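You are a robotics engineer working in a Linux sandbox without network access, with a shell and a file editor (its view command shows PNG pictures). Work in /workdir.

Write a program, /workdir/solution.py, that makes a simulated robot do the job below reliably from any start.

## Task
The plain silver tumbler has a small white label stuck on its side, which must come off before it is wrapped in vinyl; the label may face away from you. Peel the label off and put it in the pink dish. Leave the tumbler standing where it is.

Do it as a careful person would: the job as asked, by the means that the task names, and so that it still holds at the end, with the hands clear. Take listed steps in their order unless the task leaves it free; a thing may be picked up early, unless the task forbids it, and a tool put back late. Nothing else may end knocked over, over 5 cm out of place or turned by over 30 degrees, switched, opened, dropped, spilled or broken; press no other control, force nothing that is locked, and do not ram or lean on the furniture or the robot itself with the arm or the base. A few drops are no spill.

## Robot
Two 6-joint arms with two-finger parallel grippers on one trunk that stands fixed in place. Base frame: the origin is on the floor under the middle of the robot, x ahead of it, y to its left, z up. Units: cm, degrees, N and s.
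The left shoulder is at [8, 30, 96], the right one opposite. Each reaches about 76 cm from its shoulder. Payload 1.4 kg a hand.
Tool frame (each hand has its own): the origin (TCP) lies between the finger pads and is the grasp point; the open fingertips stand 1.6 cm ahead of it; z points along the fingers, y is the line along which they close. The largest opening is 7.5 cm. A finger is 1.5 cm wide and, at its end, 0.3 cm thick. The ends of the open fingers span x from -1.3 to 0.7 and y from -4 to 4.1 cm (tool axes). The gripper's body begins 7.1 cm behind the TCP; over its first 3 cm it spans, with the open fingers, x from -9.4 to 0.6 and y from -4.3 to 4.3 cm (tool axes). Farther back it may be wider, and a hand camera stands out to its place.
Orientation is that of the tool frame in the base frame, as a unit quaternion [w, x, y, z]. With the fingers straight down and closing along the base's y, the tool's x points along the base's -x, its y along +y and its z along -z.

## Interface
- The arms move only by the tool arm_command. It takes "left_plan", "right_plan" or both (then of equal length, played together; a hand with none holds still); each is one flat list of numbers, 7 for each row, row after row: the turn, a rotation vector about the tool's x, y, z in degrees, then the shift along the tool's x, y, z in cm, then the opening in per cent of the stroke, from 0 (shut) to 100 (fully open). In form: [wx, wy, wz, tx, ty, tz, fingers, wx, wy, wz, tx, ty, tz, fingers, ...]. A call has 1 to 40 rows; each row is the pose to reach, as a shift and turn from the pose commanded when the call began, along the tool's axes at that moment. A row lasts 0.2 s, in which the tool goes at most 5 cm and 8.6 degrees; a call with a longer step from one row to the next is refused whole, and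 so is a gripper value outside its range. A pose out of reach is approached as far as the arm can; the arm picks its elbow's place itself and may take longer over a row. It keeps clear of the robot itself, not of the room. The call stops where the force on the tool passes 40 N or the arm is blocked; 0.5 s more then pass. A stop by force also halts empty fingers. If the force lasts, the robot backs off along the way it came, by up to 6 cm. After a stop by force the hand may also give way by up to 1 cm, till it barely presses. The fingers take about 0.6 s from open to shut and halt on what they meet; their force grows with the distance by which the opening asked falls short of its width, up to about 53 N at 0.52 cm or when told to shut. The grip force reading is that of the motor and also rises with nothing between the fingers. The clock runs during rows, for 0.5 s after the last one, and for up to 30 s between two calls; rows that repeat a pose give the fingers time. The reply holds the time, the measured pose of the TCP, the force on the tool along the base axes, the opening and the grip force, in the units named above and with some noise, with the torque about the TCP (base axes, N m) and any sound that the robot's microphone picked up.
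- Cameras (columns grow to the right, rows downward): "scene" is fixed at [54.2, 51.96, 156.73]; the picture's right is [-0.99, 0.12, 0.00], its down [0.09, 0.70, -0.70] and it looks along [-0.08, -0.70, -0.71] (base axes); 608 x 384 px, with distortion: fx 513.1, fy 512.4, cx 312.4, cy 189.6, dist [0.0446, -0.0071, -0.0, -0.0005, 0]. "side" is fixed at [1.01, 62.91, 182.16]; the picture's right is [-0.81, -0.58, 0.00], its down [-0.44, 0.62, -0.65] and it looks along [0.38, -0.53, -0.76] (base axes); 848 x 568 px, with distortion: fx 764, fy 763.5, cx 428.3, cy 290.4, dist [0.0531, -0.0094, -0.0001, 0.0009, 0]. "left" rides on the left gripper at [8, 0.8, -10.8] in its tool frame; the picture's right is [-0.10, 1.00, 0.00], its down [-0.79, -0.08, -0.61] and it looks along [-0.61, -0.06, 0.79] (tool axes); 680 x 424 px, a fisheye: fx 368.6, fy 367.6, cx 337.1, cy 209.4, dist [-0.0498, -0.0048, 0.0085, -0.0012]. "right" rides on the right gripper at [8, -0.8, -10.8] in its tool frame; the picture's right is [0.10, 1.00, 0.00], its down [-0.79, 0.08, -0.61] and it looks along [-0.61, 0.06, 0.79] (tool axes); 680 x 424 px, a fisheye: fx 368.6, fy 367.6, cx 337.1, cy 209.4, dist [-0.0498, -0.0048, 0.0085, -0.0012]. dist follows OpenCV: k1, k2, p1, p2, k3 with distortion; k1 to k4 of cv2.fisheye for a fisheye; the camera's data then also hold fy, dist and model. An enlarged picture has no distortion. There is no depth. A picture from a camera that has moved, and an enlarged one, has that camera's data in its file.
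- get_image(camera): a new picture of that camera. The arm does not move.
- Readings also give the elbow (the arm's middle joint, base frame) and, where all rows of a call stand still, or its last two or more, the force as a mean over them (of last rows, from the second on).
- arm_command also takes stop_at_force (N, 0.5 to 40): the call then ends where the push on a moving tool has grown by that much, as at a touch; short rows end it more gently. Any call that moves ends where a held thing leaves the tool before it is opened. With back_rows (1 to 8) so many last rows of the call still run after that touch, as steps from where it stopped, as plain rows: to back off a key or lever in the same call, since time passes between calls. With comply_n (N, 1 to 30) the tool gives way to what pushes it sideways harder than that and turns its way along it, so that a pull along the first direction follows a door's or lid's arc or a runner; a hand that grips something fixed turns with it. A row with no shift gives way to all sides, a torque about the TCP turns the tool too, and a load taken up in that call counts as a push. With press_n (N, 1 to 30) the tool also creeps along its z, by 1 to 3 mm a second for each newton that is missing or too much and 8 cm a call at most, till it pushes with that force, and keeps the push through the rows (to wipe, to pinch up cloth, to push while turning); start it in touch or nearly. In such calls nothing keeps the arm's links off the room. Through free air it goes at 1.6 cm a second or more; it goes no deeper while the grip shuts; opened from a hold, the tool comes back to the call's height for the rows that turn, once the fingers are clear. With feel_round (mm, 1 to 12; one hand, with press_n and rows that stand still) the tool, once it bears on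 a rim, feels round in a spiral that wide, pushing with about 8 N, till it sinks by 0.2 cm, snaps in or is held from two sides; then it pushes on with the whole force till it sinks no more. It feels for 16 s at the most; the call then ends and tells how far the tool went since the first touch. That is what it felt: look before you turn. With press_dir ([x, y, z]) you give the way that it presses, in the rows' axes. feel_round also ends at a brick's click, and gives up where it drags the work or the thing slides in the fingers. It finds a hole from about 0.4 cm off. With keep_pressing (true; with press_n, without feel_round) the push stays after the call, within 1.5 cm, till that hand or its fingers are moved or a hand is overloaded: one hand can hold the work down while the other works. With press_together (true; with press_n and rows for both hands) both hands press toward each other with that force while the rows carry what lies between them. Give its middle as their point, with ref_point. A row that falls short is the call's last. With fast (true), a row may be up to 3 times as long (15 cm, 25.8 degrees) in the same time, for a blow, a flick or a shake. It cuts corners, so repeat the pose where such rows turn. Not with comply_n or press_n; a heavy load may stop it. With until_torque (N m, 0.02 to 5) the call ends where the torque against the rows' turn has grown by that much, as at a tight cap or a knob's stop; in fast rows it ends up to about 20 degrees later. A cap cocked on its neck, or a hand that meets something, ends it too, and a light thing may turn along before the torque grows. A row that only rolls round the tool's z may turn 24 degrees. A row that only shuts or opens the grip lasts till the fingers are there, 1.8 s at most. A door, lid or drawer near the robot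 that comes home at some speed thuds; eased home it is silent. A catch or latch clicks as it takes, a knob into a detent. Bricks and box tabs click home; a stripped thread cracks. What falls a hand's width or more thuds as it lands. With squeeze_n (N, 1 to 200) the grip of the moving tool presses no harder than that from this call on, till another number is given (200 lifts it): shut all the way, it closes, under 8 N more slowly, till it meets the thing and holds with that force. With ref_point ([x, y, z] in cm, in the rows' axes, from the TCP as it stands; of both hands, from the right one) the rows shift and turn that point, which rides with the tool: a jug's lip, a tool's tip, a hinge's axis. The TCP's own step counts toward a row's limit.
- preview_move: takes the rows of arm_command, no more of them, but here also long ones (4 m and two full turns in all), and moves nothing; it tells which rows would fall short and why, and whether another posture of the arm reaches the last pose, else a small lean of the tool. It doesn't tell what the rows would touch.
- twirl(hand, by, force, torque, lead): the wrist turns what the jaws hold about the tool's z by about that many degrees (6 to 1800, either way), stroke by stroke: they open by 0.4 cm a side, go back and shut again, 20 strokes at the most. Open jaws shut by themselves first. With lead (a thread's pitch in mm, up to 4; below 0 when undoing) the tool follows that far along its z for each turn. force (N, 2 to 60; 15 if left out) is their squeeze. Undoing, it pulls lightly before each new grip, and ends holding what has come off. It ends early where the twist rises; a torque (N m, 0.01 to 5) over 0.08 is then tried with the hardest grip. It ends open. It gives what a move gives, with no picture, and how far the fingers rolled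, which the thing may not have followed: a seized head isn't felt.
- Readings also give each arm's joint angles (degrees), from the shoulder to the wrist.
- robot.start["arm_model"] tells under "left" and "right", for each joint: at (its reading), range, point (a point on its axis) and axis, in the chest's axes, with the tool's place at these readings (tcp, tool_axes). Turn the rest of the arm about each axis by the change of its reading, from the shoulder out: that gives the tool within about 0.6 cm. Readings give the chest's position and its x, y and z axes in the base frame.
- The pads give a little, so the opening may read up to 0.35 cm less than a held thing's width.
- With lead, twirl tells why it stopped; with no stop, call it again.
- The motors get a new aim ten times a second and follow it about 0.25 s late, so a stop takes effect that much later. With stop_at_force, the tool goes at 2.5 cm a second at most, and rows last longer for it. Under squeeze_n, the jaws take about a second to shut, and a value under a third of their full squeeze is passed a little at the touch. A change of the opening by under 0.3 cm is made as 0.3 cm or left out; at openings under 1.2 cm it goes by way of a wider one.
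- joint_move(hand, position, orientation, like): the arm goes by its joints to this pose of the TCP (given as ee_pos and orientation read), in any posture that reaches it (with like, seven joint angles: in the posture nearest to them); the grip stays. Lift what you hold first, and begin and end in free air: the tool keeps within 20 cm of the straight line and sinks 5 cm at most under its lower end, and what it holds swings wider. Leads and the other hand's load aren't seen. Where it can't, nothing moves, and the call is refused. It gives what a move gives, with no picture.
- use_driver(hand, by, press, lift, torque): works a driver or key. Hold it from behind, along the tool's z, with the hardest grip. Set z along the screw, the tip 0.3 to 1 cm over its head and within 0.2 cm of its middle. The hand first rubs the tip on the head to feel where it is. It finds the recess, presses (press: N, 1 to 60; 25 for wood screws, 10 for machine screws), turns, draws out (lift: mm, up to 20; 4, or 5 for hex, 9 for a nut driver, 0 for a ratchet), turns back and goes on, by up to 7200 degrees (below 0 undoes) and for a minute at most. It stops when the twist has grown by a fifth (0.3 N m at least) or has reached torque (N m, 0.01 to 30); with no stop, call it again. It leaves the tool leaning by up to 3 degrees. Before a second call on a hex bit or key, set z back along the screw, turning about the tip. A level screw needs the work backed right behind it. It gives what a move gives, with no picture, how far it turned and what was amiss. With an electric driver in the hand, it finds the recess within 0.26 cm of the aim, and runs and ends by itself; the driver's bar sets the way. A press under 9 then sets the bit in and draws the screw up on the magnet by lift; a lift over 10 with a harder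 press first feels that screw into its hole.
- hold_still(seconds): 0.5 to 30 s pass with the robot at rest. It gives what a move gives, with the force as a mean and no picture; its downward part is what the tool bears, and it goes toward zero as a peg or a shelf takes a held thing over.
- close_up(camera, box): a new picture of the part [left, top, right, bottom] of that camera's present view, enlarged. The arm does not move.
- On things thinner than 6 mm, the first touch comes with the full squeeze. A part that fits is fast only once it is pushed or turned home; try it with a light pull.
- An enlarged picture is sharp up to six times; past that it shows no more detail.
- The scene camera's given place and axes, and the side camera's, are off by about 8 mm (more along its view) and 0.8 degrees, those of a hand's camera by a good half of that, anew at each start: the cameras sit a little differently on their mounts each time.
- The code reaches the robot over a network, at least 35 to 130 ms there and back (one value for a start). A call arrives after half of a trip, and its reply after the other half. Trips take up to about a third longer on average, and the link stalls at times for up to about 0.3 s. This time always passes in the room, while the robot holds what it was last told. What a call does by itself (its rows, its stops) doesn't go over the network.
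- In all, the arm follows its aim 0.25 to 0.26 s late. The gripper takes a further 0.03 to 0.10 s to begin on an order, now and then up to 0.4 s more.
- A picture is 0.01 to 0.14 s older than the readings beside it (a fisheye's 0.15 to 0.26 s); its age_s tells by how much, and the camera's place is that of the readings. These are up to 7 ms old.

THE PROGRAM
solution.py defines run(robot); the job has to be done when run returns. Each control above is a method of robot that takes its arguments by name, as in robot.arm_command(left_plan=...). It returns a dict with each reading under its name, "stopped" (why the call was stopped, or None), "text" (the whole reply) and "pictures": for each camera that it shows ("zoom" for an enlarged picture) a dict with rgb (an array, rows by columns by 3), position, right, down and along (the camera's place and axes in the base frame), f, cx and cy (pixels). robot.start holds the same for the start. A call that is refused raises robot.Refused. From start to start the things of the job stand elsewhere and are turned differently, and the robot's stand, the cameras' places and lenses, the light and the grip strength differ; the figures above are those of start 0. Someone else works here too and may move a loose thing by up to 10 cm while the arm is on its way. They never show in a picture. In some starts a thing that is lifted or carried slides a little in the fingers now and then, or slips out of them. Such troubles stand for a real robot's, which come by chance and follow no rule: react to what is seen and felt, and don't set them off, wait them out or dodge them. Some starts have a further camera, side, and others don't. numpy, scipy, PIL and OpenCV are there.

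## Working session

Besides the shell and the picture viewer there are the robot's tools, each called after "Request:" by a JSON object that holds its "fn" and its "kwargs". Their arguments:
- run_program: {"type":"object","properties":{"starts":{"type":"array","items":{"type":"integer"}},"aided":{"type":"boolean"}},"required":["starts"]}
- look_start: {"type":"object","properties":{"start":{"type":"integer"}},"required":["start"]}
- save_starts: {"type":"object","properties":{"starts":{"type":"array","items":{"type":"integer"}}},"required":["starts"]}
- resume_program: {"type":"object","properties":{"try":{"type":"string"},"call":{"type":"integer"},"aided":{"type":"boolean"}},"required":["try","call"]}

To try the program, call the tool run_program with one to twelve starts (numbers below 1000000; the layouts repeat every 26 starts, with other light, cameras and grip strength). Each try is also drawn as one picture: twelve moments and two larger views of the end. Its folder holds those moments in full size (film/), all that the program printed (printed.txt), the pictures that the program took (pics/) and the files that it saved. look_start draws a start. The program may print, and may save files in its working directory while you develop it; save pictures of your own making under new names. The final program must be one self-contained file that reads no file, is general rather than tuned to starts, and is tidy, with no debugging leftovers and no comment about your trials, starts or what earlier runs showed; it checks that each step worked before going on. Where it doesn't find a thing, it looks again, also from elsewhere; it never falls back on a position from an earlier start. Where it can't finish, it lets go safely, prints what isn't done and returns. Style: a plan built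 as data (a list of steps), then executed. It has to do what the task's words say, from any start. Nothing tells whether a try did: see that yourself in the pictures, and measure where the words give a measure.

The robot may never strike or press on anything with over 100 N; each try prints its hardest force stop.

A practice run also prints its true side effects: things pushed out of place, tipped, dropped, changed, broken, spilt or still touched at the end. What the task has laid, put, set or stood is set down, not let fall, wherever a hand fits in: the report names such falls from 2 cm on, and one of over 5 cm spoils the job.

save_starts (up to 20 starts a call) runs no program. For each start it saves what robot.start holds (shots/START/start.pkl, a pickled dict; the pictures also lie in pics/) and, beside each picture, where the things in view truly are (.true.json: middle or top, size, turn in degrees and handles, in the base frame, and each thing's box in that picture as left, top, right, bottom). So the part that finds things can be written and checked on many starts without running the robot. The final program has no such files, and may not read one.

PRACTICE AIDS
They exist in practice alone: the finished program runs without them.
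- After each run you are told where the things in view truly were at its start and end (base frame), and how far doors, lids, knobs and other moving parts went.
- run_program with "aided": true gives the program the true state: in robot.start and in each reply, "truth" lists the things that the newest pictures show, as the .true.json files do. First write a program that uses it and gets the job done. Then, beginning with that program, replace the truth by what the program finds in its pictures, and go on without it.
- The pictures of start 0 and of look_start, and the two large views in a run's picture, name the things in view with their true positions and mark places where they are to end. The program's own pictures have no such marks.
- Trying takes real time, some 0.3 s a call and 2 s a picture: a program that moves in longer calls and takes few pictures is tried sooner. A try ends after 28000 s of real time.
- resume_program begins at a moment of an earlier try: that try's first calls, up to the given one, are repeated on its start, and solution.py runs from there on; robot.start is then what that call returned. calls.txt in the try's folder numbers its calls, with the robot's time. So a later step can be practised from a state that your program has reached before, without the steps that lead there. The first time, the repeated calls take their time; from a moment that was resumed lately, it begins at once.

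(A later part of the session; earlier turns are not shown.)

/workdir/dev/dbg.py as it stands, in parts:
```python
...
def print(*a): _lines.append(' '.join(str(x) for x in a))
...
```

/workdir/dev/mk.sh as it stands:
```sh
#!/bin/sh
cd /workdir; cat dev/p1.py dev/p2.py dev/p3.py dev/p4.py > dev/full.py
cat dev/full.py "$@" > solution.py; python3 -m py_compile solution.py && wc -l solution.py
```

```bash
cd /workdir && cat dev/p2.py
```

```text
# ---------------------------------------------------------------------- vision

def blur(image, sigma):
    return cv2.GaussianBlur(image, (0, 0), sigma)


def disc(diameter):
    size = 2 * int(diameter / 2) + 1
    return cv2.getStructuringElement(cv2.MORPH_ELLIPSE, (size, size))


def best_places(places, scores, count, apart):
    """The best scoring places that lie well apart, each with its score."""
    found, scores = [], scores.copy()
    for _ in range(count):
        best = np.unravel_index(np.argmax(scores), scores.shape)
        found.append((scores[best], places[best]))
        scores[np.linalg.norm(places - places[best], axis=-1) < apart] = -np.inf
    return found


def table_places(step):
    """The part of the table top that the arms may reach."""
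    return grid(np.arange(42, 92, step), np.arange(-45, 45, step)) + TABLE_Z * UP


def tumbler_scores(view, feet):
    """How well the outline of a plain, open, upright tumbler fits the view at each place."""
    light = blur(np.log(view.grey + 8), 0.9)
    slopes = [cv2.Sobel(light, cv2.CV_32F, *order) / 8 for order in ((1, 0), (0, 1))]
    chroma = np.log(blur(view.rgb, 1.0) + 8)
    chroma -= chroma.mean(2, keepdims=True)
    colourful = np.linalg.norm(chroma - np.median(chroma, axis=(0, 1)), axis=2)

    def edge(points, tangent):
        along = unit(view.project(points + 0.1 * tangent) - view.project(points))
        du, dv = (view.sample(slope, points) for slope in slopes)
        across = np.abs(du * along[..., 1] - dv * along[..., 0])
        lengthwise = np.abs(du * along[..., 0] + dv * along[..., 1])
        return np.clip((across - 1.5 * lengthwise) / 0.04, 0, 1) * view.shows(points)

    top = feet + TUMBLER_HEIGHT * UP
    toward = unit((view.pose.at - feet) * [1, 1, 0])
    aside = np.cross(UP, toward)
    angles, heights = np.arange(0, 360, 18.0), np.linspace(2, TUMBLER_HEIGHT - 2, 8)
    rim = np.mean([edge(top + (TUMBLER_RADIUS - 0.3) * level(a), level(a + 90)) for a in angles], 0)
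    flanks = [np.mean([edge(feet + side * TUMBLER_RADIUS * aside + h * UP, UP) for h in heights], 0)
              for side in (-1, 1)]
    wall = [feet + TUMBLER_RADIUS * toward + h * UP for h in heights]
    outside = np.median([view.sample(light, p) for p in wall[4:]], 0)
    inside = np.mean([view.sample(light, top + 1.8 * level(a)) for a in angles[::4]], 0)
    tint = np.mean([view.sample(colourful, p) for p in wall], 0)
    return (rim + 0.5 * sum(flanks) + np.clip(outside - inside, -0.5, 0.5) * view.shows(top)
            - np.clip(4 * (tint - 0.12), 0, 1))


def find_tumblers(views):
    """Likely places of the tumbler's foot, the best first."""
    feet = table_places(0.4)
    maps = [blur(ndimage.maximum_filter(tumbler_scores(view, feet), 9), 2.0) for view in views]
    return best_places(feet, np.mean(maps, 0), 3, 8.0)


def pinkness(view):
    """About 1 on the dish and about 0 on grey things, wood and strong reds."""
    red, green, blue = np.log(blur(view.rgb, 0.8) + 6).transpose(2, 0, 1)
    warm, cool = red - green, blue - green
    greyish = (view.grey > np.percentile(view.grey, 50)) & (warm - cool < 0.25) & (warm < 0.25)
    if greyish.any():
        warm, cool = warm - np.median(warm[greyish]), cool - np.median(cool[greyish])
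    return np.clip(np.minimum(warm / 0.2, (warm + 2 * cool) / 0.35), 0, 1) * (warm < 0.85)


def find_dish(views):
    """The score and the rough place of the dish's foot, from whole views of the table."""
    step = 0.5
    feet = table_places(step)
    offsets = np.linalg.norm(grid(*[np.arange(-9, 9.1, step)] * 2), axis=-1)
    inner, outer = offsets < DISH_RADIUS, (offsets > DISH_RADIUS + 1) & (offsets < 9)
    kernel = (inner / inner.sum() - 1.5 * outer / outer.sum()).astype(np.float32)
    middle = feet + (DISH_HEIGHT - 0.5) * UP
    maps = [cv2.filter2D(view.sample(pinkness(view), middle) * view.shows(middle), -1, kernel)
            for view in views]
    weights = [np.clip(scores.max(), 0.01, 1) ** 4 for scores in maps]
    _, foot = best_places(feet, np.average(maps, 0, weights), 1, 0)[0]
    near = np.linalg.norm(feet - foot, axis=-1) < 3
    return max(scores[near].max() for scores in maps), foot


def fit_dish(view, guess, hidden):
    """The pose of the dish's foot from its outline in a near view, or None."""
    pink = cv2.morphologyEx(((pinkness(view) > 0.5) & ~hidden).astype(np.uint8), cv2.MORPH_OPEN, disc(5))
    outlines = cv2.findContours(pink, cv2.RETR_EXTERNAL, cv2.CHAIN_APPROX_NONE)[0]
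    middle = guess.to_base(DISH_HEIGHT * UP)
    reach = DISH_RADIUS * view.pixels_per_cm(middle)
    outlines = [o for o in outlines if cv2.contourArea(o) > 0.3 * reach ** 2
                and cv2.pointPolygonTest(o, view.project(middle).tolist(), True) > -reach]
    if not outlines:
        return None
    pixels = np.concatenate(outlines)[:, 0]
    hull = cv2.convexHull(pixels)
    free = np.array([cv2.pointPolygonTest(hull, pixel, True) < 2.5 for pixel in pixels.tolist()])
    free &= cv2.dilate(hidden.astype(np.uint8), disc(7))[pixels[:, 1], pixels[:, 0]] == 0
    free &= np.all((pixels > 3) & (pixels < view.size - 4), 1)
    if free.sum() < 1.5 * reach:
        return None
    ahead = unit(middle - view.pose.at)
    aside = unit(np.cross(ahead, UP + 0.01))
    eye = Pose(view.pose.at, np.column_stack([aside, np.cross(ahead, aside), ahead]))
    ring = level(np.arange(0, 360, 5.0))
    shape = np.concatenate([DISH_FOOT_RADIUS * ring, DISH_RADIUS * ring + DISH_HEIGHT * UP])

    def flat(points):
        own = eye.to_own(points)
        return own[:, :2] / own[:, 2:] * np.linalg.norm(middle - eye.at)

    seen = flat(eye.at + view.rays(pixels[free][::2]))

    def posed(x):
        return Pose(guess.at + x[:3], turn(x[3], x[4], 0) @ guess.axes)

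    def misses(x):
        corners = flat(posed(x).to_base(shape))
        corners = corners[cv2.convexHull(corners.astype(np.float32), returnPoints=False)[:, 0]]
        normals = unit((np.roll(corners, -1, 0) - corners) @ [[0, -1], [1, 0]])
        return np.r_[np.max(seen @ normals.T - np.sum(corners * normals, 1), 1), x[:3] / 30, x[3:] / 15]

    x = np.zeros(5)
    for tolerance in (2.0, 0.4, 0.08):
        x = least_squares(misses, x, loss="cauchy", f_scale=tolerance, x_scale=[1, 1, 1, 4, 4]).x
    fitting = np.abs(misses(x)[:-5]) < 0.2
    if 2 * fitting.sum() < 1.5 * reach or fitting.mean() < 0.8 or abs(x[2]) > 5:
        return None
    return posed(x)


def find_scraps(view, dish):
    """Points of the dish's floor (in its own axes) that something other than the dish covers."""
    floor = grid(*[np.arange(-DISH_FOOT_RADIUS, DISH_FOOT_RADIUS, 0.1)] * 2) + DISH_FLOOR * UP
    points = dish.to_base(floor + 0.4 * SCRAP_HEIGHT * UP)
    colour = np.stack([view.sample(np.log(view.rgb[..., c] + 6), points) for c in range(3)], -1)
    within = np.linalg.norm(floor[..., :2], axis=-1) < DISH_FOOT_RADIUS - 0.5
    colour -= np.median(colour[within], 0)
    odd = np.linalg.norm(colour - 0.7 * colour.mean(-1, keepdims=True), axis=-1) > 0.15
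    odd = cv2.morphologyEx((odd & within).astype(np.uint8), cv2.MORPH_CLOSE, disc(5))
    odd = cv2.morphologyEx(odd, cv2.MORPH_OPEN, disc(3))
    return floor[::2, ::2][odd[::2, ::2] > 0]


def print_image():
    """The label's ink, upright. In the label's axes x runs down it and z into the wall."""
    image = np.zeros((round(LABEL_LENGTH * PRINT_CELLS_PER_CM), round(LABEL_WIDTH * PRINT_CELLS_PER_CM)),
                     np.float32)
    for first, art in PRINT_LINES.items():
        for row, cells in enumerate(art.split(), first):
            image[row] = [int(cell) / 9 for cell in cells.replace(".", "0")]
    return image


PRINT = print_image()


def label_cells(rows, columns, cells_per_cm):
    """The middles of a patch of cells about the label's middle, in the order of its picture."""
    return grid((np.arange(rows) - (rows - 1) / 2) / cells_per_cm,
                ((columns - 1) / 2 - np.arange(columns)) / cells_per_cm)


def ink_of(view, near):
    """How much darker than its ground each thin stroke is."""
    scale = view.pixels_per_cm(near)
    grey = blur(view.grey, max(0.5, 0.02 * scale))
    return 1 - grey / (cv2.morphologyEx(grey, cv2.MORPH_CLOSE, disc(0.28 * scale + 2)) + 1)


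def search_label(view, ink, guesses, span):
    """The pose, in the plane of one of the guesses, where the print matches best."""
    cells_per_cm = 12
    size = int(2 * span * cells_per_cm)
    cells = label_cells(size + int(LABEL_LENGTH * cells_per_cm), size + int(LABEL_WIDTH * cells_per_cm),
                        cells_per_cm)
    model = blur(cv2.resize(PRINT, (19, 36), interpolation=cv2.INTER_AREA), 0.8)
    best = (-1.0, None)
    for guess in guesses:
        points = guess.to_base(cells)
        patch = blur(view.sample(ink, points) * view.shows(points), 0.8)
        patch[::7, ::5] += 0.1          # keeps blank ground from matching by chance
        _, score, _, (column, row) = cv2.minMaxLoc(cv2.matchTemplate(patch, model, cv2.TM_CCOEFF_NORMED))
        if score > best[0]:
            best = (score, Pose(points[row:row + 36, column:column + 19].mean((0, 1)), guess.axes))
    return best[1]


def refine_label(view, ink, guess):
    """The label's pose near a guess, and how well its print matches there (1 at best)."""
    cells = label_cells(*PRINT.shape, PRINT_CELLS_PER_CM)

    def standard(image, sigma):
        image = blur(image.astype(np.float64), sigma)[3:-3, 1:-1].ravel()
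        return (image - image.mean()) / (np.linalg.norm(image - image.mean()) + 1e-6)

    def posed(x):
        return Pose(guess.to_base(x[:3]), guess.axes @ turn(*x[3:]))

    def misses(x, sigma):
        seen = view.sample(ink, posed(x).to_base(cells))
        return np.r_[standard(seen, sigma) - standard(PRINT, sigma), x[3:] / 500]

    x = np.zeros(6)
    for sigma in (2.5, 0.8):
        x = least_squares(misses, x, args=(sigma,), x_scale=[0.1, 0.1, 0.5, 3, 3, 3], max_nfev=25).x
    return 1 - np.sum(misses(x, 0.8)[:-3] ** 2) / 2, posed(x)


def find_label(view, guesses, span):
    """The label's pose within span of one of the guesses, or None."""
    ink = ink_of(view, guesses[0].at)
    guesses = [Pose(view.pose.at + depth * (guess.at - view.pose.at), guess.axes)
               for depth in (0.85, 1.0, 1.15) for guess in guesses]
    match, pose = refine_label(view, ink, search_label(view, ink, guesses, span))
    return pose if match > 0.8 else None


def camera_error(view, tool, opening):
    """How far the hand's camera sits from its given place (tool axes), by the open fingertips."""
    step = 0.02
    corner = tool.to_base(TIP_CORNER)
    across = tool.axes[:, 1]
    ahead = unit(np.cross(across, corner - view.pose.at))
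    ahead *= np.sign(ahead @ tool.axes[:, 2])
    plane = Pose(corner, np.column_stack([-ahead, across, np.cross(across, ahead)]))
    tips = []
    for side in (-1, 1):
        cells = grid(np.arange(-1.3, 1.8, step), side * opening / 2 + np.arange(-1.3, 1.3, step))
        patch = blur(view.sample(view.grey, plane.to_base(cells)), 1.0)
        finger, ground = np.percentile(patch[-20:], 10), np.median(patch[:30])
        blobs, _ = ndimage.label(patch < (finger + ground) / 2)
        blob = blobs == np.bincount(blobs[-1][blobs[-1] > 0], minlength=1).argmax()
        if ground < 1.6 * finger or blob[0].any():
            return None
        end = cells[blob][cells[blob][:, 0] < cells[blob][:, 0].min() + 0.12]
        tips.append(end.mean(0) - [0.07, 0, 0])
    scale = (tips[1][1] - tips[0][1]) / (opening + TIP_THICKNESS)
    sight = (plane.to_base(np.mean(tips, 0)) - view.pose.at) / scale
    error = tool.axes.T @ (corner - sight - view.pose.at)
    return error if np.linalg.norm(error) < 1.6 and abs(tips[0][0] - tips[1][0]) < 0.25 else None
```

```bash
cd /workdir && cat dev/p3.py
```

```text
# -------------------------------------------------------------------- the arms

class Reach:
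    """Which poses an arm gets to, worked out from its model."""

    def __init__(self, start, side):
        model = start["arm_model"][side]
        chest = Pose(np.array(start["chest position"]), np.array(start["chest axes"]).T)
        tool = Pose(chest.to_base(model["tcp"]), chest.axes @ np.array(model["tool_axes"]).T)
        hub, shoulder, _, elbow, bend, swing, roll = chest.to_base(model["point"])
        axes = np.array(model["axis"]) @ chest.axes.T
        wrist = swing + axes[5] * ((roll - swing) @ axes[5])
        self.hub = hub * [1, 1, 0]
        self.shoulder = np.array([np.linalg.norm((shoulder - hub)[:2]), shoulder[2]])
        self.links = np.linalg.norm([elbow - shoulder, bend - elbow, wrist - bend], axis=1)
        self.wrist = tool.to_own(wrist)
        self.signs = np.round([axes[0][2], 1, 1, 1, -axes[5] @ tool.axes[:, 0], axes[6] @ tool.axes[:, 2]])
        zero = np.delete(model["at"], 2) - self._posture(tool)[0]
        self.ranges = np.delete(model["range"], 2, 0) - zero[:, None]

    def _posture(self, pose):
        upper, fore, hand = self.links
        wrist = pose.to_base(self.wrist) - self.hub
        yaw = heading(wrist)
        fingers = turn(0, 0, -yaw) @ pose.axes[:, 2]
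        pitch, swing = np.arctan2(-fingers[2], fingers[0]), np.arcsin(fingers[1])
        unrolled = turn(0, 0, yaw) @ turn(0, np.degrees(pitch), 0) @ aimed(np.degrees(swing))
        roll = heading(unrolled.T @ pose.axes[:, 0])
        span = [np.linalg.norm(wrist[:2]) - hand * np.cos(pitch), wrist[2] + hand * np.sin(pitch)] - self.shoulder
        length = np.linalg.norm(span)
        elbow = np.arccos(np.clip((length ** 2 - upper ** 2 - fore ** 2) / (2 * upper * fore), -1, 1))
        lift = np.arctan2(*span) - np.arctan2(fore * np.sin(elbow), upper + fore * np.cos(elbow))
        bends = np.degrees([lift, elbow, pitch + np.pi / 2 - lift - elbow, swing])
        return self.signs * np.r_[yaw, bends, roll], upper + fore - length

    def spare(self, pose):
        """How much reach is left at a pose; three degrees of a joint count as 1 cm."""
        angles, stretch = self._posture(pose)
        return min(stretch, np.min([angles - self.ranges[:, 0], self.ranges[:, 1] - angles]) / 3)

    def nearest(self, pose):
        """The pose, drawn in as far as it takes to keep the elbow from going straight."""
        for _ in range(3):
            missing = max(LEAST_SPARE - self._posture(pose)[1], 0)
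            pose = pose.shifted(missing * unit((self.hub - pose.to_base(self.wrist)) * [1, 1, 0]))
        return pose


def between(start, goal, part):
    """A pose on the way from one to the other; fingers that are level in both stay so."""
    swing = Rotation.align_vectors(goal.axes[:, 2], start.axes[:, 2])[0].as_rotvec(degrees=True)
    roll = turn_vector((turn(*swing) @ start.axes).T @ goal.axes)
    return Pose(start.at + part * (goal.at - start.at), turn(*part * swing) @ start.axes @ turn(*part * roll))


class Arm:
    """One arm: what it was told, what it reads and what its camera sees."""

    def __init__(self, robot, side):
        self.robot, self.side = robot, side
        self.reach = Reach(robot.start, side)
        self._read(robot.start)
        self.command = self.pose
        self.rest = self.pose.shifted(REST_LIFT * UP)
        self.opening = self.width
        self.camera_error = None

    def _read(self, reply):
        w, x, y, z = reply[self.side + "_orientation"]
        self.pose = Pose(np.array(reply[self.side + "_ee_pos"]), Rotation.from_quat([x, y, z, w]).as_matrix())
        self.width = reply[self.side + "_grip_width"]

    def _play(self, poses, **options):
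        for first in range(0, len(poses), ROWS_PER_CALL):
            batch = poses[first:first + ROWS_PER_CALL]
            rows = [[*turn_vector(self.command.axes.T @ pose.axes), *self.command.to_own(pose.at),
                     np.clip(100 * self.opening / STROKE, 0, 100)] for pose in batch]
            reply = self.robot.arm_command(**{self.side + "_plan": np.ravel(rows).tolist()}, **options)
            self._read(reply)
            self.command = self.pose if reply["stopped"] else batch[-1]
            if reply["stopped"]:
                raise Failed(reply["stopped"])

    def move(self, *goals, speed=FAST):
        """Go through the poses and come to rest."""
        poses = [self.command]
        for goal in goals:
            start = poses[-1]
            far = np.linalg.norm(goal.at - start.at) / speed
            turned = np.linalg.norm(turn_vector(start.axes.T @ goal.axes)) / TURN_SPEED
            count = int(max(far, turned) / ROW_SECONDS) + 2
            poses += [between(start, goal, (1 - np.cos(np.pi * row / count)) / 2) for row in range(1, count + 1)]
        self._play(poses[1:] + poses[-1:] * 2)

    def steer(self, goal, speed=SLOW):
        """Move so that the readings end at the goal: the arm trails its command as it does now."""
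        self.move(self.reach.nearest(Pose(goal.at + self.command.at - self.pose.at,
                                          self.command.axes @ self.pose.axes.T @ goal.axes)), speed=speed)

    def grip(self, opening, **options):
        self.opening = opening
        self._play([self.command] * 6, **options)

    def look(self, point=None, radius=None):
        """A view of the hand's camera: all of it, or enlarged about a point."""
        offset = 0.0 if self.camera_error is None else self.pose.axes @ self.camera_error
        if point is None:
            return View(self.robot.get_image(camera=self.side)["pictures"][self.side], offset)
        start = self.robot.start
        w, x, y, z = start[self.side + "_orientation"]
        home = Pose(np.array(start[self.side + "_ee_pos"]), Rotation.from_quat([x, y, z, w]).as_matrix())
        box = View(start["pictures"][self.side]).box(home.to_base(self.pose.to_own(point - offset)), radius)
        return View(self.robot.close_up(camera=self.side, box=box)["pictures"]["zoom"], offset)

    def hidden(self, view):
        """The part of a view that the fingers, and a label between them, may cover."""
        label = itertools.product((-2.0, 2.3), (-1.1, 1.1), (1.6,))
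        corners = view.project(self.pose.to_base([*finger_points(self.width + 0.4), *label]))
        mask = np.zeros(view.grey.shape, np.uint8)
        return cv2.fillConvexPoly(mask, cv2.convexHull(corners.astype(np.int32)), 1) > 0


def finger_points(opening):
    """Points on the outer faces of the fingers, in the tool's axes."""
    return [(x, side * (opening / 2 + TIP_THICKNESS + 0.36 * back), TIP[2] - back)
            for back in np.arange(0, 7.2, 0.5) for side in (-1, 1)
            for x in np.linspace(0.6, -0.3 - 1.15 * back, 2 + int(back))]


def hand_points(opening):
    """Points on the fingers, the gripper's body and its camera, in the tool's axes."""
    body = itertools.product(np.linspace(0.6, -9.4, 9), np.linspace(-4.5, 4.5, 9), (-7.1, -10.1))
    camera = itertools.product((4.0, 7.0, 8.6, 10.2), (-2.0, 0.0, 2.0), (-10.0, -13.2))
    return np.array([*finger_points(opening), *body, *camera])


def arm_points(reach, pose, opening):
    """Points on the hand, the wrist and the forearm, in the base frame."""
    wrist = pose.to_base(reach.wrist)
    outward = unit((wrist - reach.hub) * [1, 1, 0])
    aside = np.cross(UP, outward)
    above = unit(np.cross(pose.axes[:, 2], aside))
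    block = [wrist + 4 * a * aside + b * above + 4 * c * pose.axes[:, 2]
             for a in (-1, 1) for b in (-4, 2, 8) for c in (-1, 1)]
    forearm = [wrist + 5 * a * aside - b * outward for a in (-1, 1) for b in range(0, 25, 4)]
    return np.concatenate([pose.to_base(hand_points(opening)), block, forearm])


def gap_to_cylinder(points, foot, radius, height):
    """How near the points come to an upright cylinder."""
    beside = np.linalg.norm(points[:, :2] - foot[:2], axis=1) - radius
    over = points[:, 2] - foot[2] - height
    return np.min(np.minimum(np.maximum(beside, over), 0) + np.hypot(np.maximum(beside, 0), np.maximum(over, 0)))


class Relief:
    """The heights of the dish, what lies in it and the table around it, in the dish's axes."""

    CELL, SPAN = 0.2, 30.0

    def __init__(self, scraps):
        radius = np.linalg.norm(grid(*[np.arange(-self.SPAN, self.SPAN, self.CELL)] * 2), axis=-1)
        heights = np.interp(radius, [DISH_FOOT_RADIUS, DISH_RADIUS, DISH_RADIUS + 0.1, DISH_RADIUS + 0.2],
                            [DISH_FLOOR, DISH_HEIGHT, DISH_HEIGHT, 0.6])
        heights[self._cells(np.reshape(scraps, (-1, 3)))] = DISH_FLOOR + SCRAP_HEIGHT
        self.heights = cv2.dilate(heights, disc(5))

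    def _cells(self, points):
        cells = np.clip((points[..., :2] + self.SPAN) / self.CELL + 0.5, 0, 2 * self.SPAN / self.CELL - 1).astype(int)
        return cells[..., 0], cells[..., 1]

    def lowest(self, axes, spots):
        """How low the fingertips can bring the label over each spot."""
        label = itertools.product(np.linspace(-1.6, 2.0, 7), (-0.8, 0.0, 0.8), (TIP[2],))
        wrist = itertools.product((-4.4,), (-4.0, 4.0), (-17.0, -24.0))
        points = np.array([*hand_points(RELEASE_OPENING), *label, *wrist]) - TIP
        margins = 0.15 + 0.05 * np.linalg.norm(points, axis=1)
        points = points @ axes.T
        return np.max(self.heights[self._cells(spots[:, None] + points)] + margins - points[:, 2], axis=1)
```

```bash
cd /workdir && cat dev/p4.py
```

```text
# --------------------------------------------------------------------- the job

def label_on(foot, yaw):
    """The pose of a label on the tumbler's wall, for a hand that comes heading yaw."""
    return Pose(foot + LABEL_HEIGHT * UP - TUMBLER_RADIUS * level(yaw), aimed(yaw))


def pinch_pose(label, depth, lean):
    """The tool's pose with its tips at a depth beyond the label's face, aimed at the tumbler's axis."""
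    tilt, swing = lean
    axis = Pose(label.to_base([0, 0, TUMBLER_RADIUS]), label.axes @ turn(swing, 0, 0))
    return tool_pose(axis.to_base([0, 0, depth - TUMBLER_RADIUS]), axis.axes @ turn(0, tilt, 0))


class Release(NamedTuple):
    """Where over the dish's floor, and with what turn of the hand, the label is let go."""
    spot: np.ndarray
    yaw: float
    pitch: float
    roll: float


class Job:
    """What is known of the things, and the steps that the plan is made of."""

    def __init__(self, robot):
        self.robot = robot
        self.arms = [Arm(robot, side) for side in ("right", "left")]
        self.cameras = [name for name in ("scene", "side") if name in robot.start["pictures"]]
        self.tumbler = self.dish = self.label = self.release = self.relief = None
        self.lean = 0

    # -- seeing and getting about

    def fixed_views(self):
        return [View(self.robot.get_image(camera=name)["pictures"][name]) for name in self.cameras]

    def room(self, arm, pose):
        """How near the arm comes to the tumbler, the dish or the table at a pose."""
        points = arm_points(arm.reach, pose, arm.opening)
        return min(gap_to_cylinder(points, self.tumbler, TUMBLER_RADIUS, TUMBLER_HEIGHT),
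                   gap_to_cylinder(points, self.dish.at, DISH_RADIUS, DISH_HEIGHT),
                   points[:, 2].min() - TABLE_Z)

    def travel(self, goal, speed=FAST):
        """Go to a pose, straight or by way of poses nearer to the robot, clear of the things."""
        arm = self.arm
        wanted = min(5.0, self.room(arm, arm.command), self.room(arm, goal)) - 0.5
        for back, lift in DETOURS:
            ways = [pose.shifted(back * unit((arm.reach.hub - pose.at) * [1, 1, 0]) + lift * UP)
                    for pose in (arm.command, goal) if back or lift]
            stops = [arm.command, *ways, goal]
            passed = [between(a, b, part) for a, b in zip(stops, stops[1:]) for part in np.linspace(0.1, 1, 10)]
            if all(self.room(arm, pose) > wanted and arm.reach.spare(pose) > -1 for pose in passed):
                return arm.move(*stops[1:], speed=speed)
        raise Failed("no clear way for the arm")

    def see_label(self, span):
        """Measure the label afresh, near where it was."""
        label = find_label(self.arm.look(self.label.at, span + 1.5), [self.label], span)
        if label is None:
            raise Failed("the label is not where it was")
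        self.label = label
        self.tumbler = label.to_base([LABEL_HEIGHT, 0, TUMBLER_RADIUS])

    def see_dish(self, anywhere=False):
        """Measure the dish afresh, near where it was or anywhere in the hand's view."""
        view = self.arm.look()
        guess = Pose(find_dish([view])[1], self.dish.axes) if anywhere else self.dish
        dish = fit_dish(view, guess, self.arm.hidden(view))
        if dish is None or not anywhere and np.linalg.norm(dish.at - guess.at) > 2.5:
            raise Failed("the dish is not where it was")
        self.dish = dish
        return view

    # -- choosing poses

    def best_lean(self):
        """The least lean of the fingers that reaches the label."""
        def merit(lean):
            pose = pinch_pose(self.label, PINCH_PRESS, lean)
            return min(self.arm.reach.spare(pose.shifted(-DESCENT_LAG * UP)), 1.2 if lean[0] > -8 else 0.4)
        leans = [(tilt, 0) for tilt in PINCH_TILTS] + [(PINCH_TILTS[-1], swing) for swing in PINCH_SWINGS]
        return next((lean for lean in leans if merit(lean) >= (1.2 if lean[0] > -8 else 0.4)), max(leans, key=merit))

    def over_dish(self, release, pitch, up=0.0, back=0.0):
        """The lowest pose with this pitch over the spot of a release, or one so far above and behind it."""
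        axes = aimed(release.yaw, pitch, release.roll)
        height = self.relief.lowest(axes, release.spot[None])[0] + up
        return tool_pose(self.dish.to_base(release.spot + height * UP - back * level(release.yaw)),
                         self.dish.axes @ axes)

    def plan_release(self):
        """Choose the spot and the hand's turn that let the label go nearest to the dish's floor."""
        arm = self.arm
        spots = grid(*[np.linspace(-2.8, 2.8, 9)] * 2).reshape(-1, 3)
        spots = spots[np.linalg.norm(spots, axis=1) < 3.0]
        outward = heading(self.dish.at - arm.reach.hub)
        options = []
        for swing, roll in itertools.product(np.arange(-60, 61, 15.0), (-90, -75, 75, 90)):
            yaw = outward + swing
            middle = Release(np.zeros(3), yaw, 0, roll)
            if not all(self.allows(pose) for pose in (self.over_dish(middle, CARRY_PITCH, 5, 5),
                                                      self.over_dish(middle, ENTRY_PITCH, 0, 1))):
                continue
            entries = self.relief.lowest(aimed(yaw, ENTRY_PITCH, roll), spots)
            change = np.linalg.norm(turn_vector(arm.command.axes.T @ aimed(yaw, 0, roll)))
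            for pitch in range(15, 60, 4):
                heights = self.relief.lowest(aimed(yaw, pitch, roll), spots)
                costs = (np.maximum(heights, LOW_ENOUGH) + entries + 0.04 * np.sum(spots ** 2, 1)
                         + 0.005 * (abs(swing) + pitch + change))
                options += [(cost, Release(spot, yaw, pitch, roll))
                            for cost, spot, height in zip(costs, spots, heights) if height < HIGHEST_RELEASE]
        for _, release in sorted(options, key=lambda option: option[0]):
            if self.allows(self.over_dish(release, release.pitch, -DESCENT_LAG)):
                self.release = release
                return
        raise Failed("the dish is out of reach")

    def allows(self, pose):
        """Whether the arm reaches a pose, clear of the tumbler."""
        reach = self.arm.reach
        return reach.spare(pose) > 0.6 and gap_to_cylinder(
            arm_points(reach, pose, RELEASE_OPENING), self.tumbler, TUMBLER_RADIUS, TUMBLER_HEIGHT) > 3

    def choose_arm(self):
        def merit(arm):
            over_dish = tool_pose(self.dish.to_base(2 * UP), aimed(heading(self.dish.at - arm.reach.hub), 30, 90))
            at_label = tool_pose(self.label.at, self.label.axes)
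            return min(2.5 * (arm.reach.spare(at_label) + 1.5), arm.reach.spare(over_dish))
        return max(self.arms, key=merit)

    def look_into_dish(self):
        """Bring the camera steeply over the dish and measure it."""
        arm = self.arm
        outward = heading(self.dish.at - arm.reach.hub)
        poses = [tool_pose(self.dish.at + DISH_HEIGHT * UP - 14 * axes[:, 2], axes)
                 for axes in (aimed(outward + swing, pitch) for swing in (0, -25, 25) for pitch in (60, 50, 40, 30))]
        self.travel(max(poses, key=lambda pose: min(arm.reach.spare(pose), self.room(arm, pose) - 4, 1)))
        return self.see_dish(anywhere=True)

    def check_grip(self):
        if abs(self.arm.width - LABEL_WIDTH) > 0.35:
            raise Failed(f"the fingers hold no label (opening {self.arm.width} cm)")

    # -- the steps

    def survey(self):
        views = self.fixed_views()
        (_, self.tumbler), *_ = find_tumblers(views)
        score, foot = find_dish(views)
        if score < 0.25:
            raise Failed("no pink dish in sight")
        self.dish = Pose(foot, np.eye(3))
        self.label = label_on(self.tumbler, 0.0)
        self.arm = self.choose_arm()

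    def inspect_dish(self):
        self.arm.move(self.arm.rest)
        self.relief = Relief(find_scraps(self.look_into_dish(), self.dish))
        self.plan_release()

    def look_for_label(self):
        arm = self.arm
        self.travel(Pose(self.label.to_base([-5, 0, -22]), self.label.axes @ turn(0, 35, 0)))
        arm.camera_error = camera_error(arm.look(arm.pose.to_base(TIP), 5.5), arm.pose, arm.width)
        if arm.camera_error is None:
            raise Failed("the fingertips can't be made out")
        guesses = [label_on(self.tumbler, yaw) for yaw in (0.0, -25.0, 25.0, -50.0, 50.0)]
        self.label = find_label(arm.look(self.label.at, 10), guesses, 8)
        if self.label is None:
            raise Failed("no label in sight")
        self.see_label(2)

    def close_in(self):
        arm = self.arm
        arm.opening = PINCH_OPENING
        arm.move(pinch_pose(self.label, -10, self.best_lean()))
        self.see_label(3)
        self.lean = lean = self.best_lean()
        aside = TUMBLER_RADIUS * np.sin(np.radians(lean[1]))
        arm.opening += 2 * abs(aside)
        arm.steer(pinch_pose(self.label, -5, lean), speed=5)
        self.see_label(1.5)
        for depth, speed in ((-2.5, SLOW), (-0.9, SLOW), (PINCH_PRESS, 1.5)):
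            tip = pinch_pose(self.label, depth, lean).to_base(TIP)
            arm.steer(tool_pose(tip, arm.pose.axes), speed)
            self.see_label(1)
        off = pinch_pose(self.label, 0, lean).to_own(arm.pose.to_base(TIP)) - TIP
        if abs(off[0]) > 0.7 or abs(off[1]) > 0.45 or off[2] < 0.05:
            raise Failed(f"the fingertips are {off.round(1)} cm off the label")

    def pinch(self):
        self.arm.grip(0.0, squeeze_n=PINCH_FORCE)
        self.check_grip()

    def peel(self):
        arm = self.arm
        away = -self.label.axes[:, 2]
        arm.move(arm.command.shifted(3 * away), speed=1.2)
        arm.move(arm.command.shifted(6 * away), speed=SLOW)
        self.check_grip()

    def carry(self):
        for _ in range(3):
            before = self.dish.at
            self.plan_release()
            self.travel(self.over_dish(self.release, CARRY_PITCH, 6, 9), speed=CARRY)
            self.see_dish(anywhere=True)
            if np.linalg.norm(self.dish.at - before) < 2.5:
                break
        self.check_grip()

    def set_down(self):
        arm, release = self.arm, self.release
        for pose in ((ENTRY_PITCH - 4, 2.5, 2), (ENTRY_PITCH, 0, 0)):
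            arm.steer(self.over_dish(release, *pose))
            self.see_dish()
        arm.move(arm.command.shifted(JOINT_PLAY * UP))
        for pitch, up in (((ENTRY_PITCH + release.pitch) / 2, 0.5), (release.pitch, 0.4), (release.pitch, 0)):
            arm.steer(self.over_dish(release, pitch, up))
            self.see_dish()
        self.check_grip()
        arm.grip(RELEASE_OPENING)

    def withdraw(self):
        arm = self.arm
        arm.move(arm.reach.nearest(arm.command.shifted(5 * UP)), speed=SLOW)
        self.look_into_dish()
        arm.look(self.dish.to_base(2 * UP), 7)
        self.travel(arm.rest)


class Step(NamedTuple):
    name: str
    action: Callable
    tries: int = 1
    back_to: str = ""


PLAN = [
    Step("find the tumbler and the dish", Job.survey),
    Step("look into the dish", Job.inspect_dish),
    Step("find the label", Job.look_for_label),
    Step("set the fingertips beside the label", Job.close_in),
    Step("pinch the label", Job.pinch),
    Step("peel it off", Job.peel),
    Step("carry it to the dish", Job.carry),
    Step("set it down", Job.set_down),
    Step("clear the hand", Job.withdraw),
]


def run(robot):
    job = Job(robot)
    for step in PLAN:
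        print(step.name)
        try:
            step.action(job)
        except (Failed, robot.Refused) as trouble:
            print("failed:", trouble)
            return
```

```bash
cd /workdir && cat dev/dbg.py dev/lg.py dev/ld.py dev/lay.py dev/t10.py dev/mont.py
```

```text
# ======== dev only
np.set_printoptions(precision=2, suppress=True, linewidth=200)
_run = run
class _Spy:
    def __init__(s, robot):
        s._r = robot; s.start = robot.start; s.Refused = robot.Refused; s.n = 0
    def __getattr__(s, name):
        f = getattr(s._r, name)
        def g(**kw):
            r = f(**kw); s.n += 1
            if name == 'arm_command':
                side = 'left' if 'left_plan' in kw else 'right'
                print(f"  #{s.n} t={r['t']} {side} {r[side+'_ee_pos']} w={r[side+'_grip_width']} {r['stopped'] or ''}")
            elif r.get('truth'):
                print(f"  #{s.n} {name}", [(t['name'][:5], t['centre'], t.get('yaw'), t.get('tilt')) for t in r['truth'] if t['name'] in ('size label', 'blank tumbler', 'scrap dish')])
            return r
        return g
_see = Job.see_label
def _see2(s, span):
    _see(s, span); a = s.arm
    print('     label-tip', a.pose.to_own(s.label.at) - TIP, 'rot', turn_vector(a.pose.axes.T @ s.label.axes), 'at', s.label.at, 'spare %.1f' % a.reach.spare(a.command), 'lean', s.lean)
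Job.see_label = _see2
_sd = Job.see_dish
def _sd2(s, **kw):
    v = _sd(s, **kw); a = s.arm; r = s.release
    print('     dish', s.dish.at, 'tilt', turn_vector(s.dish.axes)[:2], 'tip', s.dish.to_own(a.pose.to_base(TIP)), 'pitch %.0f' % np.degrees(np.arcsin(-(s.dish.axes.T @ a.pose.axes)[2, 2])), 'low %.2f' % (s.relief.lowest(s.dish.axes.T @ a.pose.axes, s.dish.to_own(a.pose.to_base(TIP))[None] * [1, 1, 0])[0] if r else 0), 'plan', *((r.spot[:2], np.array(r[1:]).round()) if r else ()), 'spare %.1f' % a.reach.spare(a.command))
    return v
Job.see_dish = _sd2
import builtins
_lines = []
def print(*a): _lines.append(' '.join(str(x) for x in a))
def run(robot):
    try: _run(_Spy(robot))
    finally:
        open('log.txt', 'w').write('\n'.join(_lines) + '\n')
        for l in _lines:
            if not l.startswith(' '): builtins.print(l[:110]) if ':' in l else None


import sys,re
for s in sys.argv[2:]:
    print('=====',s);on=sys.argv[1]=='-'
    for l in open(s+'/log.txt'):
        on=on or l.startswith(sys.argv[1])
        l=re.sub(r"\('(\w)\w* ?', ",r"\1(",l.rstrip()).replace(', ',',').replace('get_image','img').replace('close_up','zoom')
        if on: print(l[:200])
exec(open('/workdir/dev/full.py').read())
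import json,glob,os,pickle,time
np.set_printoptions(precision=2,suppress=True,linewidth=200)
def pic(path):
    d=json.load(open(path.replace('.png','.json')));d['rgb']=cv2.imread(path)[...,::-1];return d
LAY="0 67 10 51.8 -9;1 72 5 66.6 -22.8;2 72 5 77.4 -12.9;3 72 0 60.1 -23.7;4 72 10 77.2 -10;5 72 0 60.4 -5.5;6 77 10 64.3 2.1;7 72 10 59.9 -6.2;8 72 5 76.2 -17;9 72 5 73.5 -15.3;10 72 5 57.7 -5.9;11 77 0 58.7 -8.5;12 77 5 60.6 -19.1;13 77 5 69.3 -18.9;14 77 5 79.7 -12.1;15 72 10 65.1 -7.5;16 72 5 64.9 -8.4;17 67 5 56.1 -10.8;18 72 5 71.8 -10.5;19 72 10 54.2 .8;20 67 5 69.2 -12.1;21 72 5 64.6 -19.3;22 72 0 62.8 -14;23 77 5 71.3 -24;24 67 10 63 -2.2;25 67 5 50.4 -13"
LAY=[[float(x) for x in l.split()[1:]] for l in LAY.split(';')]
exec(open('/workdir/dev/ld.py').read());exec(open('dev/lay.py').read())
class R: pass
rng=np.random.default_rng(0)
for i in range(26):
    r=R();r.start=pickle.load(open(f'shots/{i}/start.pkl','rb'));L=LAY[i]
    j=Job(r);j.tumbler=np.r_[L[:2],80.];j.dish=Pose(np.r_[L[2:],80.],np.eye(3));j.label=label_on(j.tumbler,0.)
    j.arm=a=j.choose_arm()
    c=grid(*[np.arange(-.8,.9,.2)]*2).reshape(-1,3);c=c[np.linalg.norm(c,axis=1)<1.0];w=level(rng.uniform(0,360))
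    j.relief=Relief(np.concatenate([c+1.5*w,c-1.1*w]));lean=j.best_lean();a.command=pinch_pose(j.label,-9,lean)
    t0=time.time();j.plan_release();dt=time.time()-t0;r=j.release
    h=lambda p:j.dish.to_own(j.over_dish(r,p).to_base(TIP))[2]
    ways=[];a.move=lambda *g,speed=0:ways.append(len(g));a.opening=1.6
    try: j.travel(j.over_dish(r,CARRY_PITCH,6,9))
    except Failed as e: ways.append(e)
    print(i,a.side,lean,r.spot[:2],'swing %.0f pitch %d roll %d'%(r.yaw-heading(j.dish.at-a.reach.hub),r.pitch,r.roll),'entry %.1f rel %.1f'%(h(ENTRY_PITCH),h(r.pitch)),'spare',np.array([a.reach.spare(j.over_dish(r,*x)) for x in((CARRY_PITCH,6,9),(3,2.5,2),(ENTRY_PITCH,),(r.pitch,))]),ways,'%.1fs'%dt)
import sys,cv2,numpy as np,glob,os
def mont(files,out='pics/m.png',cols=3,w=640):
    ims=[]
    for f in files:
        im=cv2.imread(f);h=int(w*0.64);s=min(w/im.shape[1],h/im.shape[0]);im=cv2.resize(im,None,fx=s,fy=s,interpolation=cv2.INTER_AREA)
        c=np.zeros((h,w,3),np.uint8);c[:im.shape[0],:im.shape[1]]=im[:h,:w];cv2.putText(c,f.split('/')[-3][:3]+' '+os.path.basename(f)[:-4] if f.count('/')>1 else f,(4,18),0,.6,(0,255,255),2);ims.append(c)
    while len(ims)%cols: ims.append(np.zeros_like(ims[0]))
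    cv2.imwrite(out,np.vstack([np.hstack(ims[i:i+cols]) for i in range(0,len(ims),cols)]))
if __name__=='__main__':
    mont(sys.argv[3:],cols=int(sys.argv[1]),w=int(sys.argv[2]))
```

```bash
cd /workdir && dev/mk.sh dev/dbg.py && python3 dev/t10.py; ls runs; ls shots/0 shots/0/pics; cat shots/0/pics/*scene.true.json | head -c 2500
```

```text
928 solution.py
0 right (4, 0) [-1.4  0.7] swing -45 pitch 59 roll -75 entry 5.6 rel 2.3 spare [-1.82  5.79  6.97  7.2 ] [Failed('no clear way for the arm')] 0.1s
1 right (4, 0) [-1.4 -1.4] swing 0 pitch 59 roll -75 entry 5.6 rel 2.4 spare [-0.91  4.08  6.15  5.4 ] [1] 0.5s
2 right (4, 0) [-1.4 -0.7] swing 15 pitch 39 roll -75 entry 5.6 rel 3.4 spare [5.85 9.4  7.12 1.3 ] [1] 0.9s
3 right (4, 0) [-0.7 -1.4] swing 30 pitch 59 roll 75 entry 5.7 rel 2.3 spare [0.6  5.85 8.29 6.32] [1] 0.1s
4 right (-4, 0) [-2.1  0. ] swing 0 pitch 39 roll 75 entry 5.5 rel 3.6 spare [6.08 8.78 6.42 0.54] [3] 1.0s
5 right (4, 0) [-1.4 -0.7] swing 0 pitch 59 roll 75 entry 5.6 rel 2.2 spare [-1.6   3.37  5.42  6.64] [Failed('no clear way for the arm')] 0.4s
6 left (4, 0) [-1.4  0.7] swing 0 pitch 55 roll 75 entry 5.6 rel 2.4 spare [1.17 6.26 8.43 3.43] [1] 0.5s
7 left (4, 0) [-1.4  0.7] swing 0 pitch 59 roll 75 entry 5.6 rel 2.3 spare [1.35 6.45 8.63 1.48] [1] 0.4s
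8 right (4, 0) [-1.4 -0.7] swing 15 pitch 47 roll -75 entry 5.6 rel 3.1 spare [ 4.71 10.16  9.11  0.57] [1] 0.6s
9 right (4, 0) [-1.4 -0.7] swing 0 pitch 51 roll 75 entry 5.7 rel 2.6 spare [ 3.67  9.03 10.7   0.56] [1] 0.4s
10 right (4, 0) [-1.4 -1.4] swing -15 pitch 59 roll -75 entry 5.6 rel 2.4 spare [-1.5   3.29  5.39  7.76] [Failed('no clear way for the arm')] 0.3s
11 right (4, 0) [-1.4 -1.4] swing -15 pitch 59 roll -75 entry 5.6 rel 2.4 spare [-1.56  3.26  5.33  7.86] [Failed('no clear way for the arm')] 0.3s
12 right (-8, 0) [-1.4  0.7] swing -30 pitch 59 roll -75 entry 5.6 rel 2.3 spare [0.98 6.21 8.58 5.61] [1] 0.2s
13 right (-8, 0) [-1.4 -1.4] swing 0 pitch 59 roll -75 entry 5.7 rel 2.4 spare [0.88 5.91 8.14 2.27] [1] 0.5s
14 right (-8, 0) [-2.1 -0.7] swing 0 pitch 35 roll -90 entry 5.5 rel 3.9 spare [6.8  6.97 4.68 0.76] [1] 2.1s
15 right (-4, 0) [-1.4 -0.7] swing 0 pitch 59 roll -75 entry 5.6 rel 2.3 spare [0.4  5.44 7.57 3.16] [3] 0.5s
16 right (4, 0) [-1.4 -0.7] swing 0 pitch 59 roll 75 entry 5.6 rel 2.3 spare [0.16 5.18 7.3  3.61] [1] 0.5s
17 right (4, 0) [-1.4 -1.4] swing 30 pitch 59 roll 75 entry 5.6 rel 2.5 spare [-0.44  4.73  7.16  8.09] [1] 0.1s
18 right (4, 0) [-0.7 -0.7] swing 15 pitch 51 roll -75 entry 5.9 rel 2.3 spare [ 3.51  8.85 11.21  1.27] [1] 0.4s
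19 left (4, 0) [-1.4 -0.7] swing 45 pitch 59 roll 75 entry 5.6 rel 2.3 spare [3.2  6.81 7.84 1.37] [1] 0.2s
20 right (4, 0) [-2.1  0. ] swing 0 pitch 59 roll 75 entry 5.5 rel 2.5 spare [1.49 6.52 8.74 1.19] [1] 0.4s
21 right (4, 0) [-1.4 -1.4] swing 0 pitch 59 roll -75 entry 5.6 rel 2.4 spare [-1.76  3.18  5.26  6.86] [Failed('no clear way for the arm')] 0.5s
22 right (4, 0) [-2.1  0. ] swing 0 pitch 59 roll 75 entry 5.5 rel 2.5 spare [-2.29  2.58  4.64  7.73] [Failed('no clear way for the arm')] 0.4s
23 right (-8, 0) [-1.4  0.7] swing -15 pitch 59 roll 75 entry 5.6 rel 2.3 spare [1.6  6.65 8.84 1.52] [1] 0.5s
24 right (4, 0) [-1.4 -1.4] swing 0 pitch 59 roll -75 entry 5.6 rel 2.4 spare [0.31 5.25 7.46 3.3 ] [1] 0.5s
003_start0
004_start0
005_start0
007_start14
008_start0
009_start1
009_start12
009_start14
009_start17
009_start3
009_start4
009_start6
009_start8
010_start0
011_start12
011_start14
011_start4
011_start6
011_start8
012_start6
013_start6
014_start6
015_start13
015_start14
015_start2
015_start23
015_start5
015_start6
016_start5
017_start5
018_start5
019_start23
020_start23
021_start23
shots/0:
pics
start.pkl

shots/0/pics:
000_left.json
000_left.png
000_left.true.json
000_right.json
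000_right.png
000_right.true.json
000_scene.json
000_scene.png
000_scene.true.json
000_side.json
000_side.png
000_side.true.json
{"time_s": 0.0, "things": [{"name": "size label", "centre": [63.3, 10.0, 95.0], "size": [1.6, 3.0, 0.0], "yaw": -90.0, "tilt": 90, "foot_top_z": [93.5, 96.5], "box": [203, 290, 207, 311]}, {"name": "scrap dish", "centre": [51.8, -9.0, 81.5], "size": [10.8, 10.8, 3.0], "yaw": -112.0, "tilt": 0, "foot_top_z": [80.0, 83.0], "box": [252, 220, 311, 268]}, {"name": "vinyl wad", "centre": [51.3, -10.4, 81.1], "size": [1.7, 1.5, 1.3], "yaw": -112.0, "tilt": 0, "foot_top_z": [80.4, 81.7], "box": [279, 240, 288, 248]}, {"name": "vinyl wad", "centre": [52.3, -8.0, 81.0], "size": [1.7, 1.7, 1.2], "yaw": -112.0, "tilt": 0, "foot_top_z": [80.4, 81.6], "box": [275, 250, 284, 258]}, {"name": "blank tumbler", "centre": [67.0, 10.0, 90.2], "size": [7.4, 7.4, 20.5], "yaw": -180.0, "tilt": 0, "foot_top_z": [80.0, 100.5], "box": [139, 258, 219, 381]}, {"name": "vinyl squeegee", "centre": [74.0, -40.1, 80.5], "size": [7.0, 6.0, 1.1], "yaw": -82.0, "tilt": 0, "foot_top_z": [80.0, 81.1], "box": [155, 140, 186, 164]}, {"name": "resin ball", "centre": [75.2, 47.9, 82.3], "size": [4.7, 4.6, 4.6], "yaw": -90.0, "tilt": 0, "foot_top_z": [80.0, 84.6]}, {"name": "tumbler cradle", "centre": [79.5, -27.0, 82.1], "size": [11.0, 16.0, 4.2], "yaw": -90.0, "tilt": 0, "foot_top_z": [80.0, 84.2], "box": [90, 162, 180, 220]}, {"name": "vinyl overhang", "centre": [79.2, 20.1, 83.6], "corners": [[81.0, 23.3, 83.6], [80.1, 23.7, 83.6], [77.4, 16.8, 83.7], [78.3, 16.5, 83.7]], "top_z": 87.4, "own_corners": [[78.7, 20.2, 80.0], [78.7, 20.2, 80.0], [79.6, 19.9, 80.0], [79.6, 19.9, 80.0]], "lies_open": 0.39}, {"name": "paint brush", "centre": [79.5, -48.0, 80.4], "size": [17.0, 1.4, 0.9], "yaw":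 -2.0, "tilt": 0, "foot_top_z": [80.0, 80.9], "box": [110, 129, 186, 136]}]}Traceback (most recent call last):
  File "/workdir/dev/t10.py", line 10, in <module>
    t0=time.time();j.plan_release();dt=time.time()-t0;r=j.release
                   ~~~~~~~~~~~~~~^^
  File "<string>", line 744, in plan_release
Failed: the dish is out of reach
```

View /workdir/start0/pics/000_side.png

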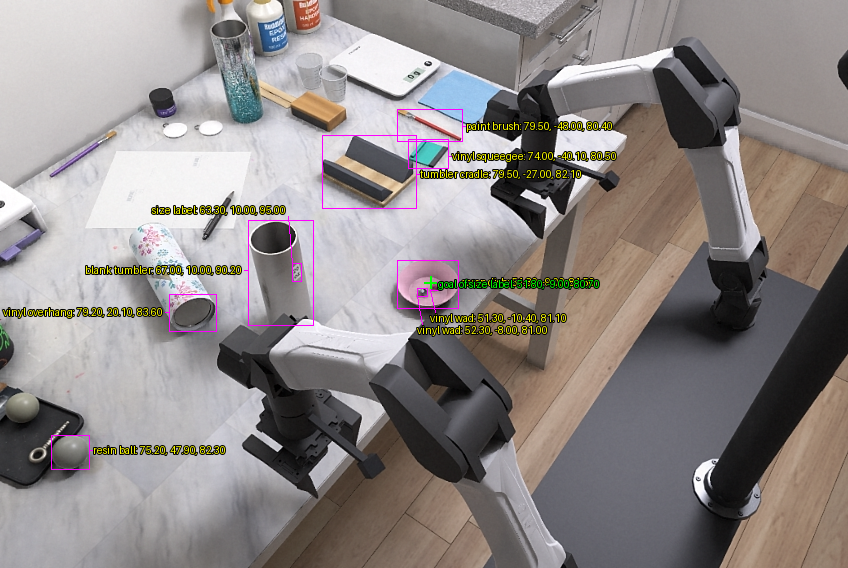

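```bash
cd /workdir && cat > dev/t11.py <<'E'
import json,glob
for i in range(26):
    T={}
    for f in glob.glob(f'shots/{i}/pics/*.true.json'):
        for t in json.load(open(f))['things']:
            T[t['name']+str(t['centre'])]=t
    d=[t for t in T.values() if t['name']=='scrap dish']
    print(i,'dish',d[0]['centre'][:2] if d else None,'|',' '.join(f"{t['name'].split()[-1]}({t['centre'][0]:.0f},{t['centre'][1]:.0f};{t.get('size',['','',''])[2]})" for t in T.values() if t['name'] not in('scrap dish','size label','vinyl wad')))
E
python3 dev/t11.py
```

```text
0 dish [51.8, -9.0] | tumbler(67,10;20.5) squeegee(74,-40;1.1) ball(75,48;4.6) cradle(80,-27;4.2) overhang(79,20;) brush(80,-48;0.9)
1 dish [66.6, -22.8] | tumbler(72,5;20.5) ball(80,43;4.6) squeegee(79,-45;1.1)
2 dish [77.4, -12.9] | tumbler(72,5;20.5) ball(80,43;4.6) squeegee(79,-45;1.1)
3 dish [60.1, -23.7] | ball(80,38;4.6) tumbler(72,0;20.5)
4 dish [77.2, -10.0] | tumbler(72,10;20.5) squeegee(79,-40;1.1) ball(80,48;4.6)
5 dish [60.4, -5.5] | ball(80,38;4.6) tumbler(72,0;20.5)
6 dish [64.3, 2.1] | tumbler(77,10;20.5)
7 dish [59.9, -6.2] | tumbler(72,10;20.5) squeegee(79,-40;1.1) ball(80,48;4.6)
8 dish [76.2, -17.0] | tumbler(72,5;20.5) ball(80,43;4.6) squeegee(79,-45;1.1)
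9 dish [73.5, -15.3] | tumbler(72,5;20.5) squeegee(79,-45;1.1) ball(80,43;4.6)
10 dish [57.7, -5.9] | tumbler(72,5;20.5) ball(80,43;4.6) squeegee(79,-45;1.1)
11 dish [58.7, -8.5] | 
12 dish [60.6, -19.1] | tumbler(77,5;20.5)
13 dish [69.3, -18.9] | 
14 dish [79.7, -12.1] | tumbler(77,5;20.5)
15 dish [65.1, -7.5] | tumbler(72,10;20.5) squeegee(79,-40;1.1)
16 dish [64.9, -8.4] | tumbler(72,5;20.5) ball(80,43;4.6) squeegee(79,-45;1.1)
17 dish [56.1, -10.8] | tumbler(67,5;20.5) ball(75,43;4.6) squeegee(74,-45;1.1) cradle(80,-32;4.2) overhang(79,15;) bolt(80,43;0.9)
18 dish [71.8, -10.5] | tumbler(72,5;20.5) ball(80,43;4.6) squeegee(79,-45;1.1)
19 dish [54.2, 0.8] | tumbler(72,10;20.5) squeegee(79,-40;1.1) ball(80,48;4.6)
20 dish [69.2, -12.1] | tumbler(67,5;20.5) ball(75,43;4.6) squeegee(74,-45;1.1) cradle(80,-32;4.2) overhang(79,15;) bolt(80,43;0.9)
21 dish [64.6, -19.3] | tumbler(72,5;20.5) squeegee(79,-45;1.1) ball(80,43;4.6)
22 dish [62.8, -14.0] | ball(80,38;4.6) tumbler(72,0;20.5)
23 dish [71.3, -24.0] | tumbler(77,5;20.5)
24 dish [63.0, -2.2] | tumbler(67,10;20.5) squeegee(74,-40;1.1) ball(75,48;4.6) cradle(80,-27;4.2) overhang(79,20;) brush(80,-48;0.9)
25 dish [50.4, -13.0] | tumbler(67,5;20.5) ball(75,43;4.6) squeegee(74,-45;1.1) cradle(80,-32;4.2) overhang(79,15;) bolt(80,43;0.9)
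```

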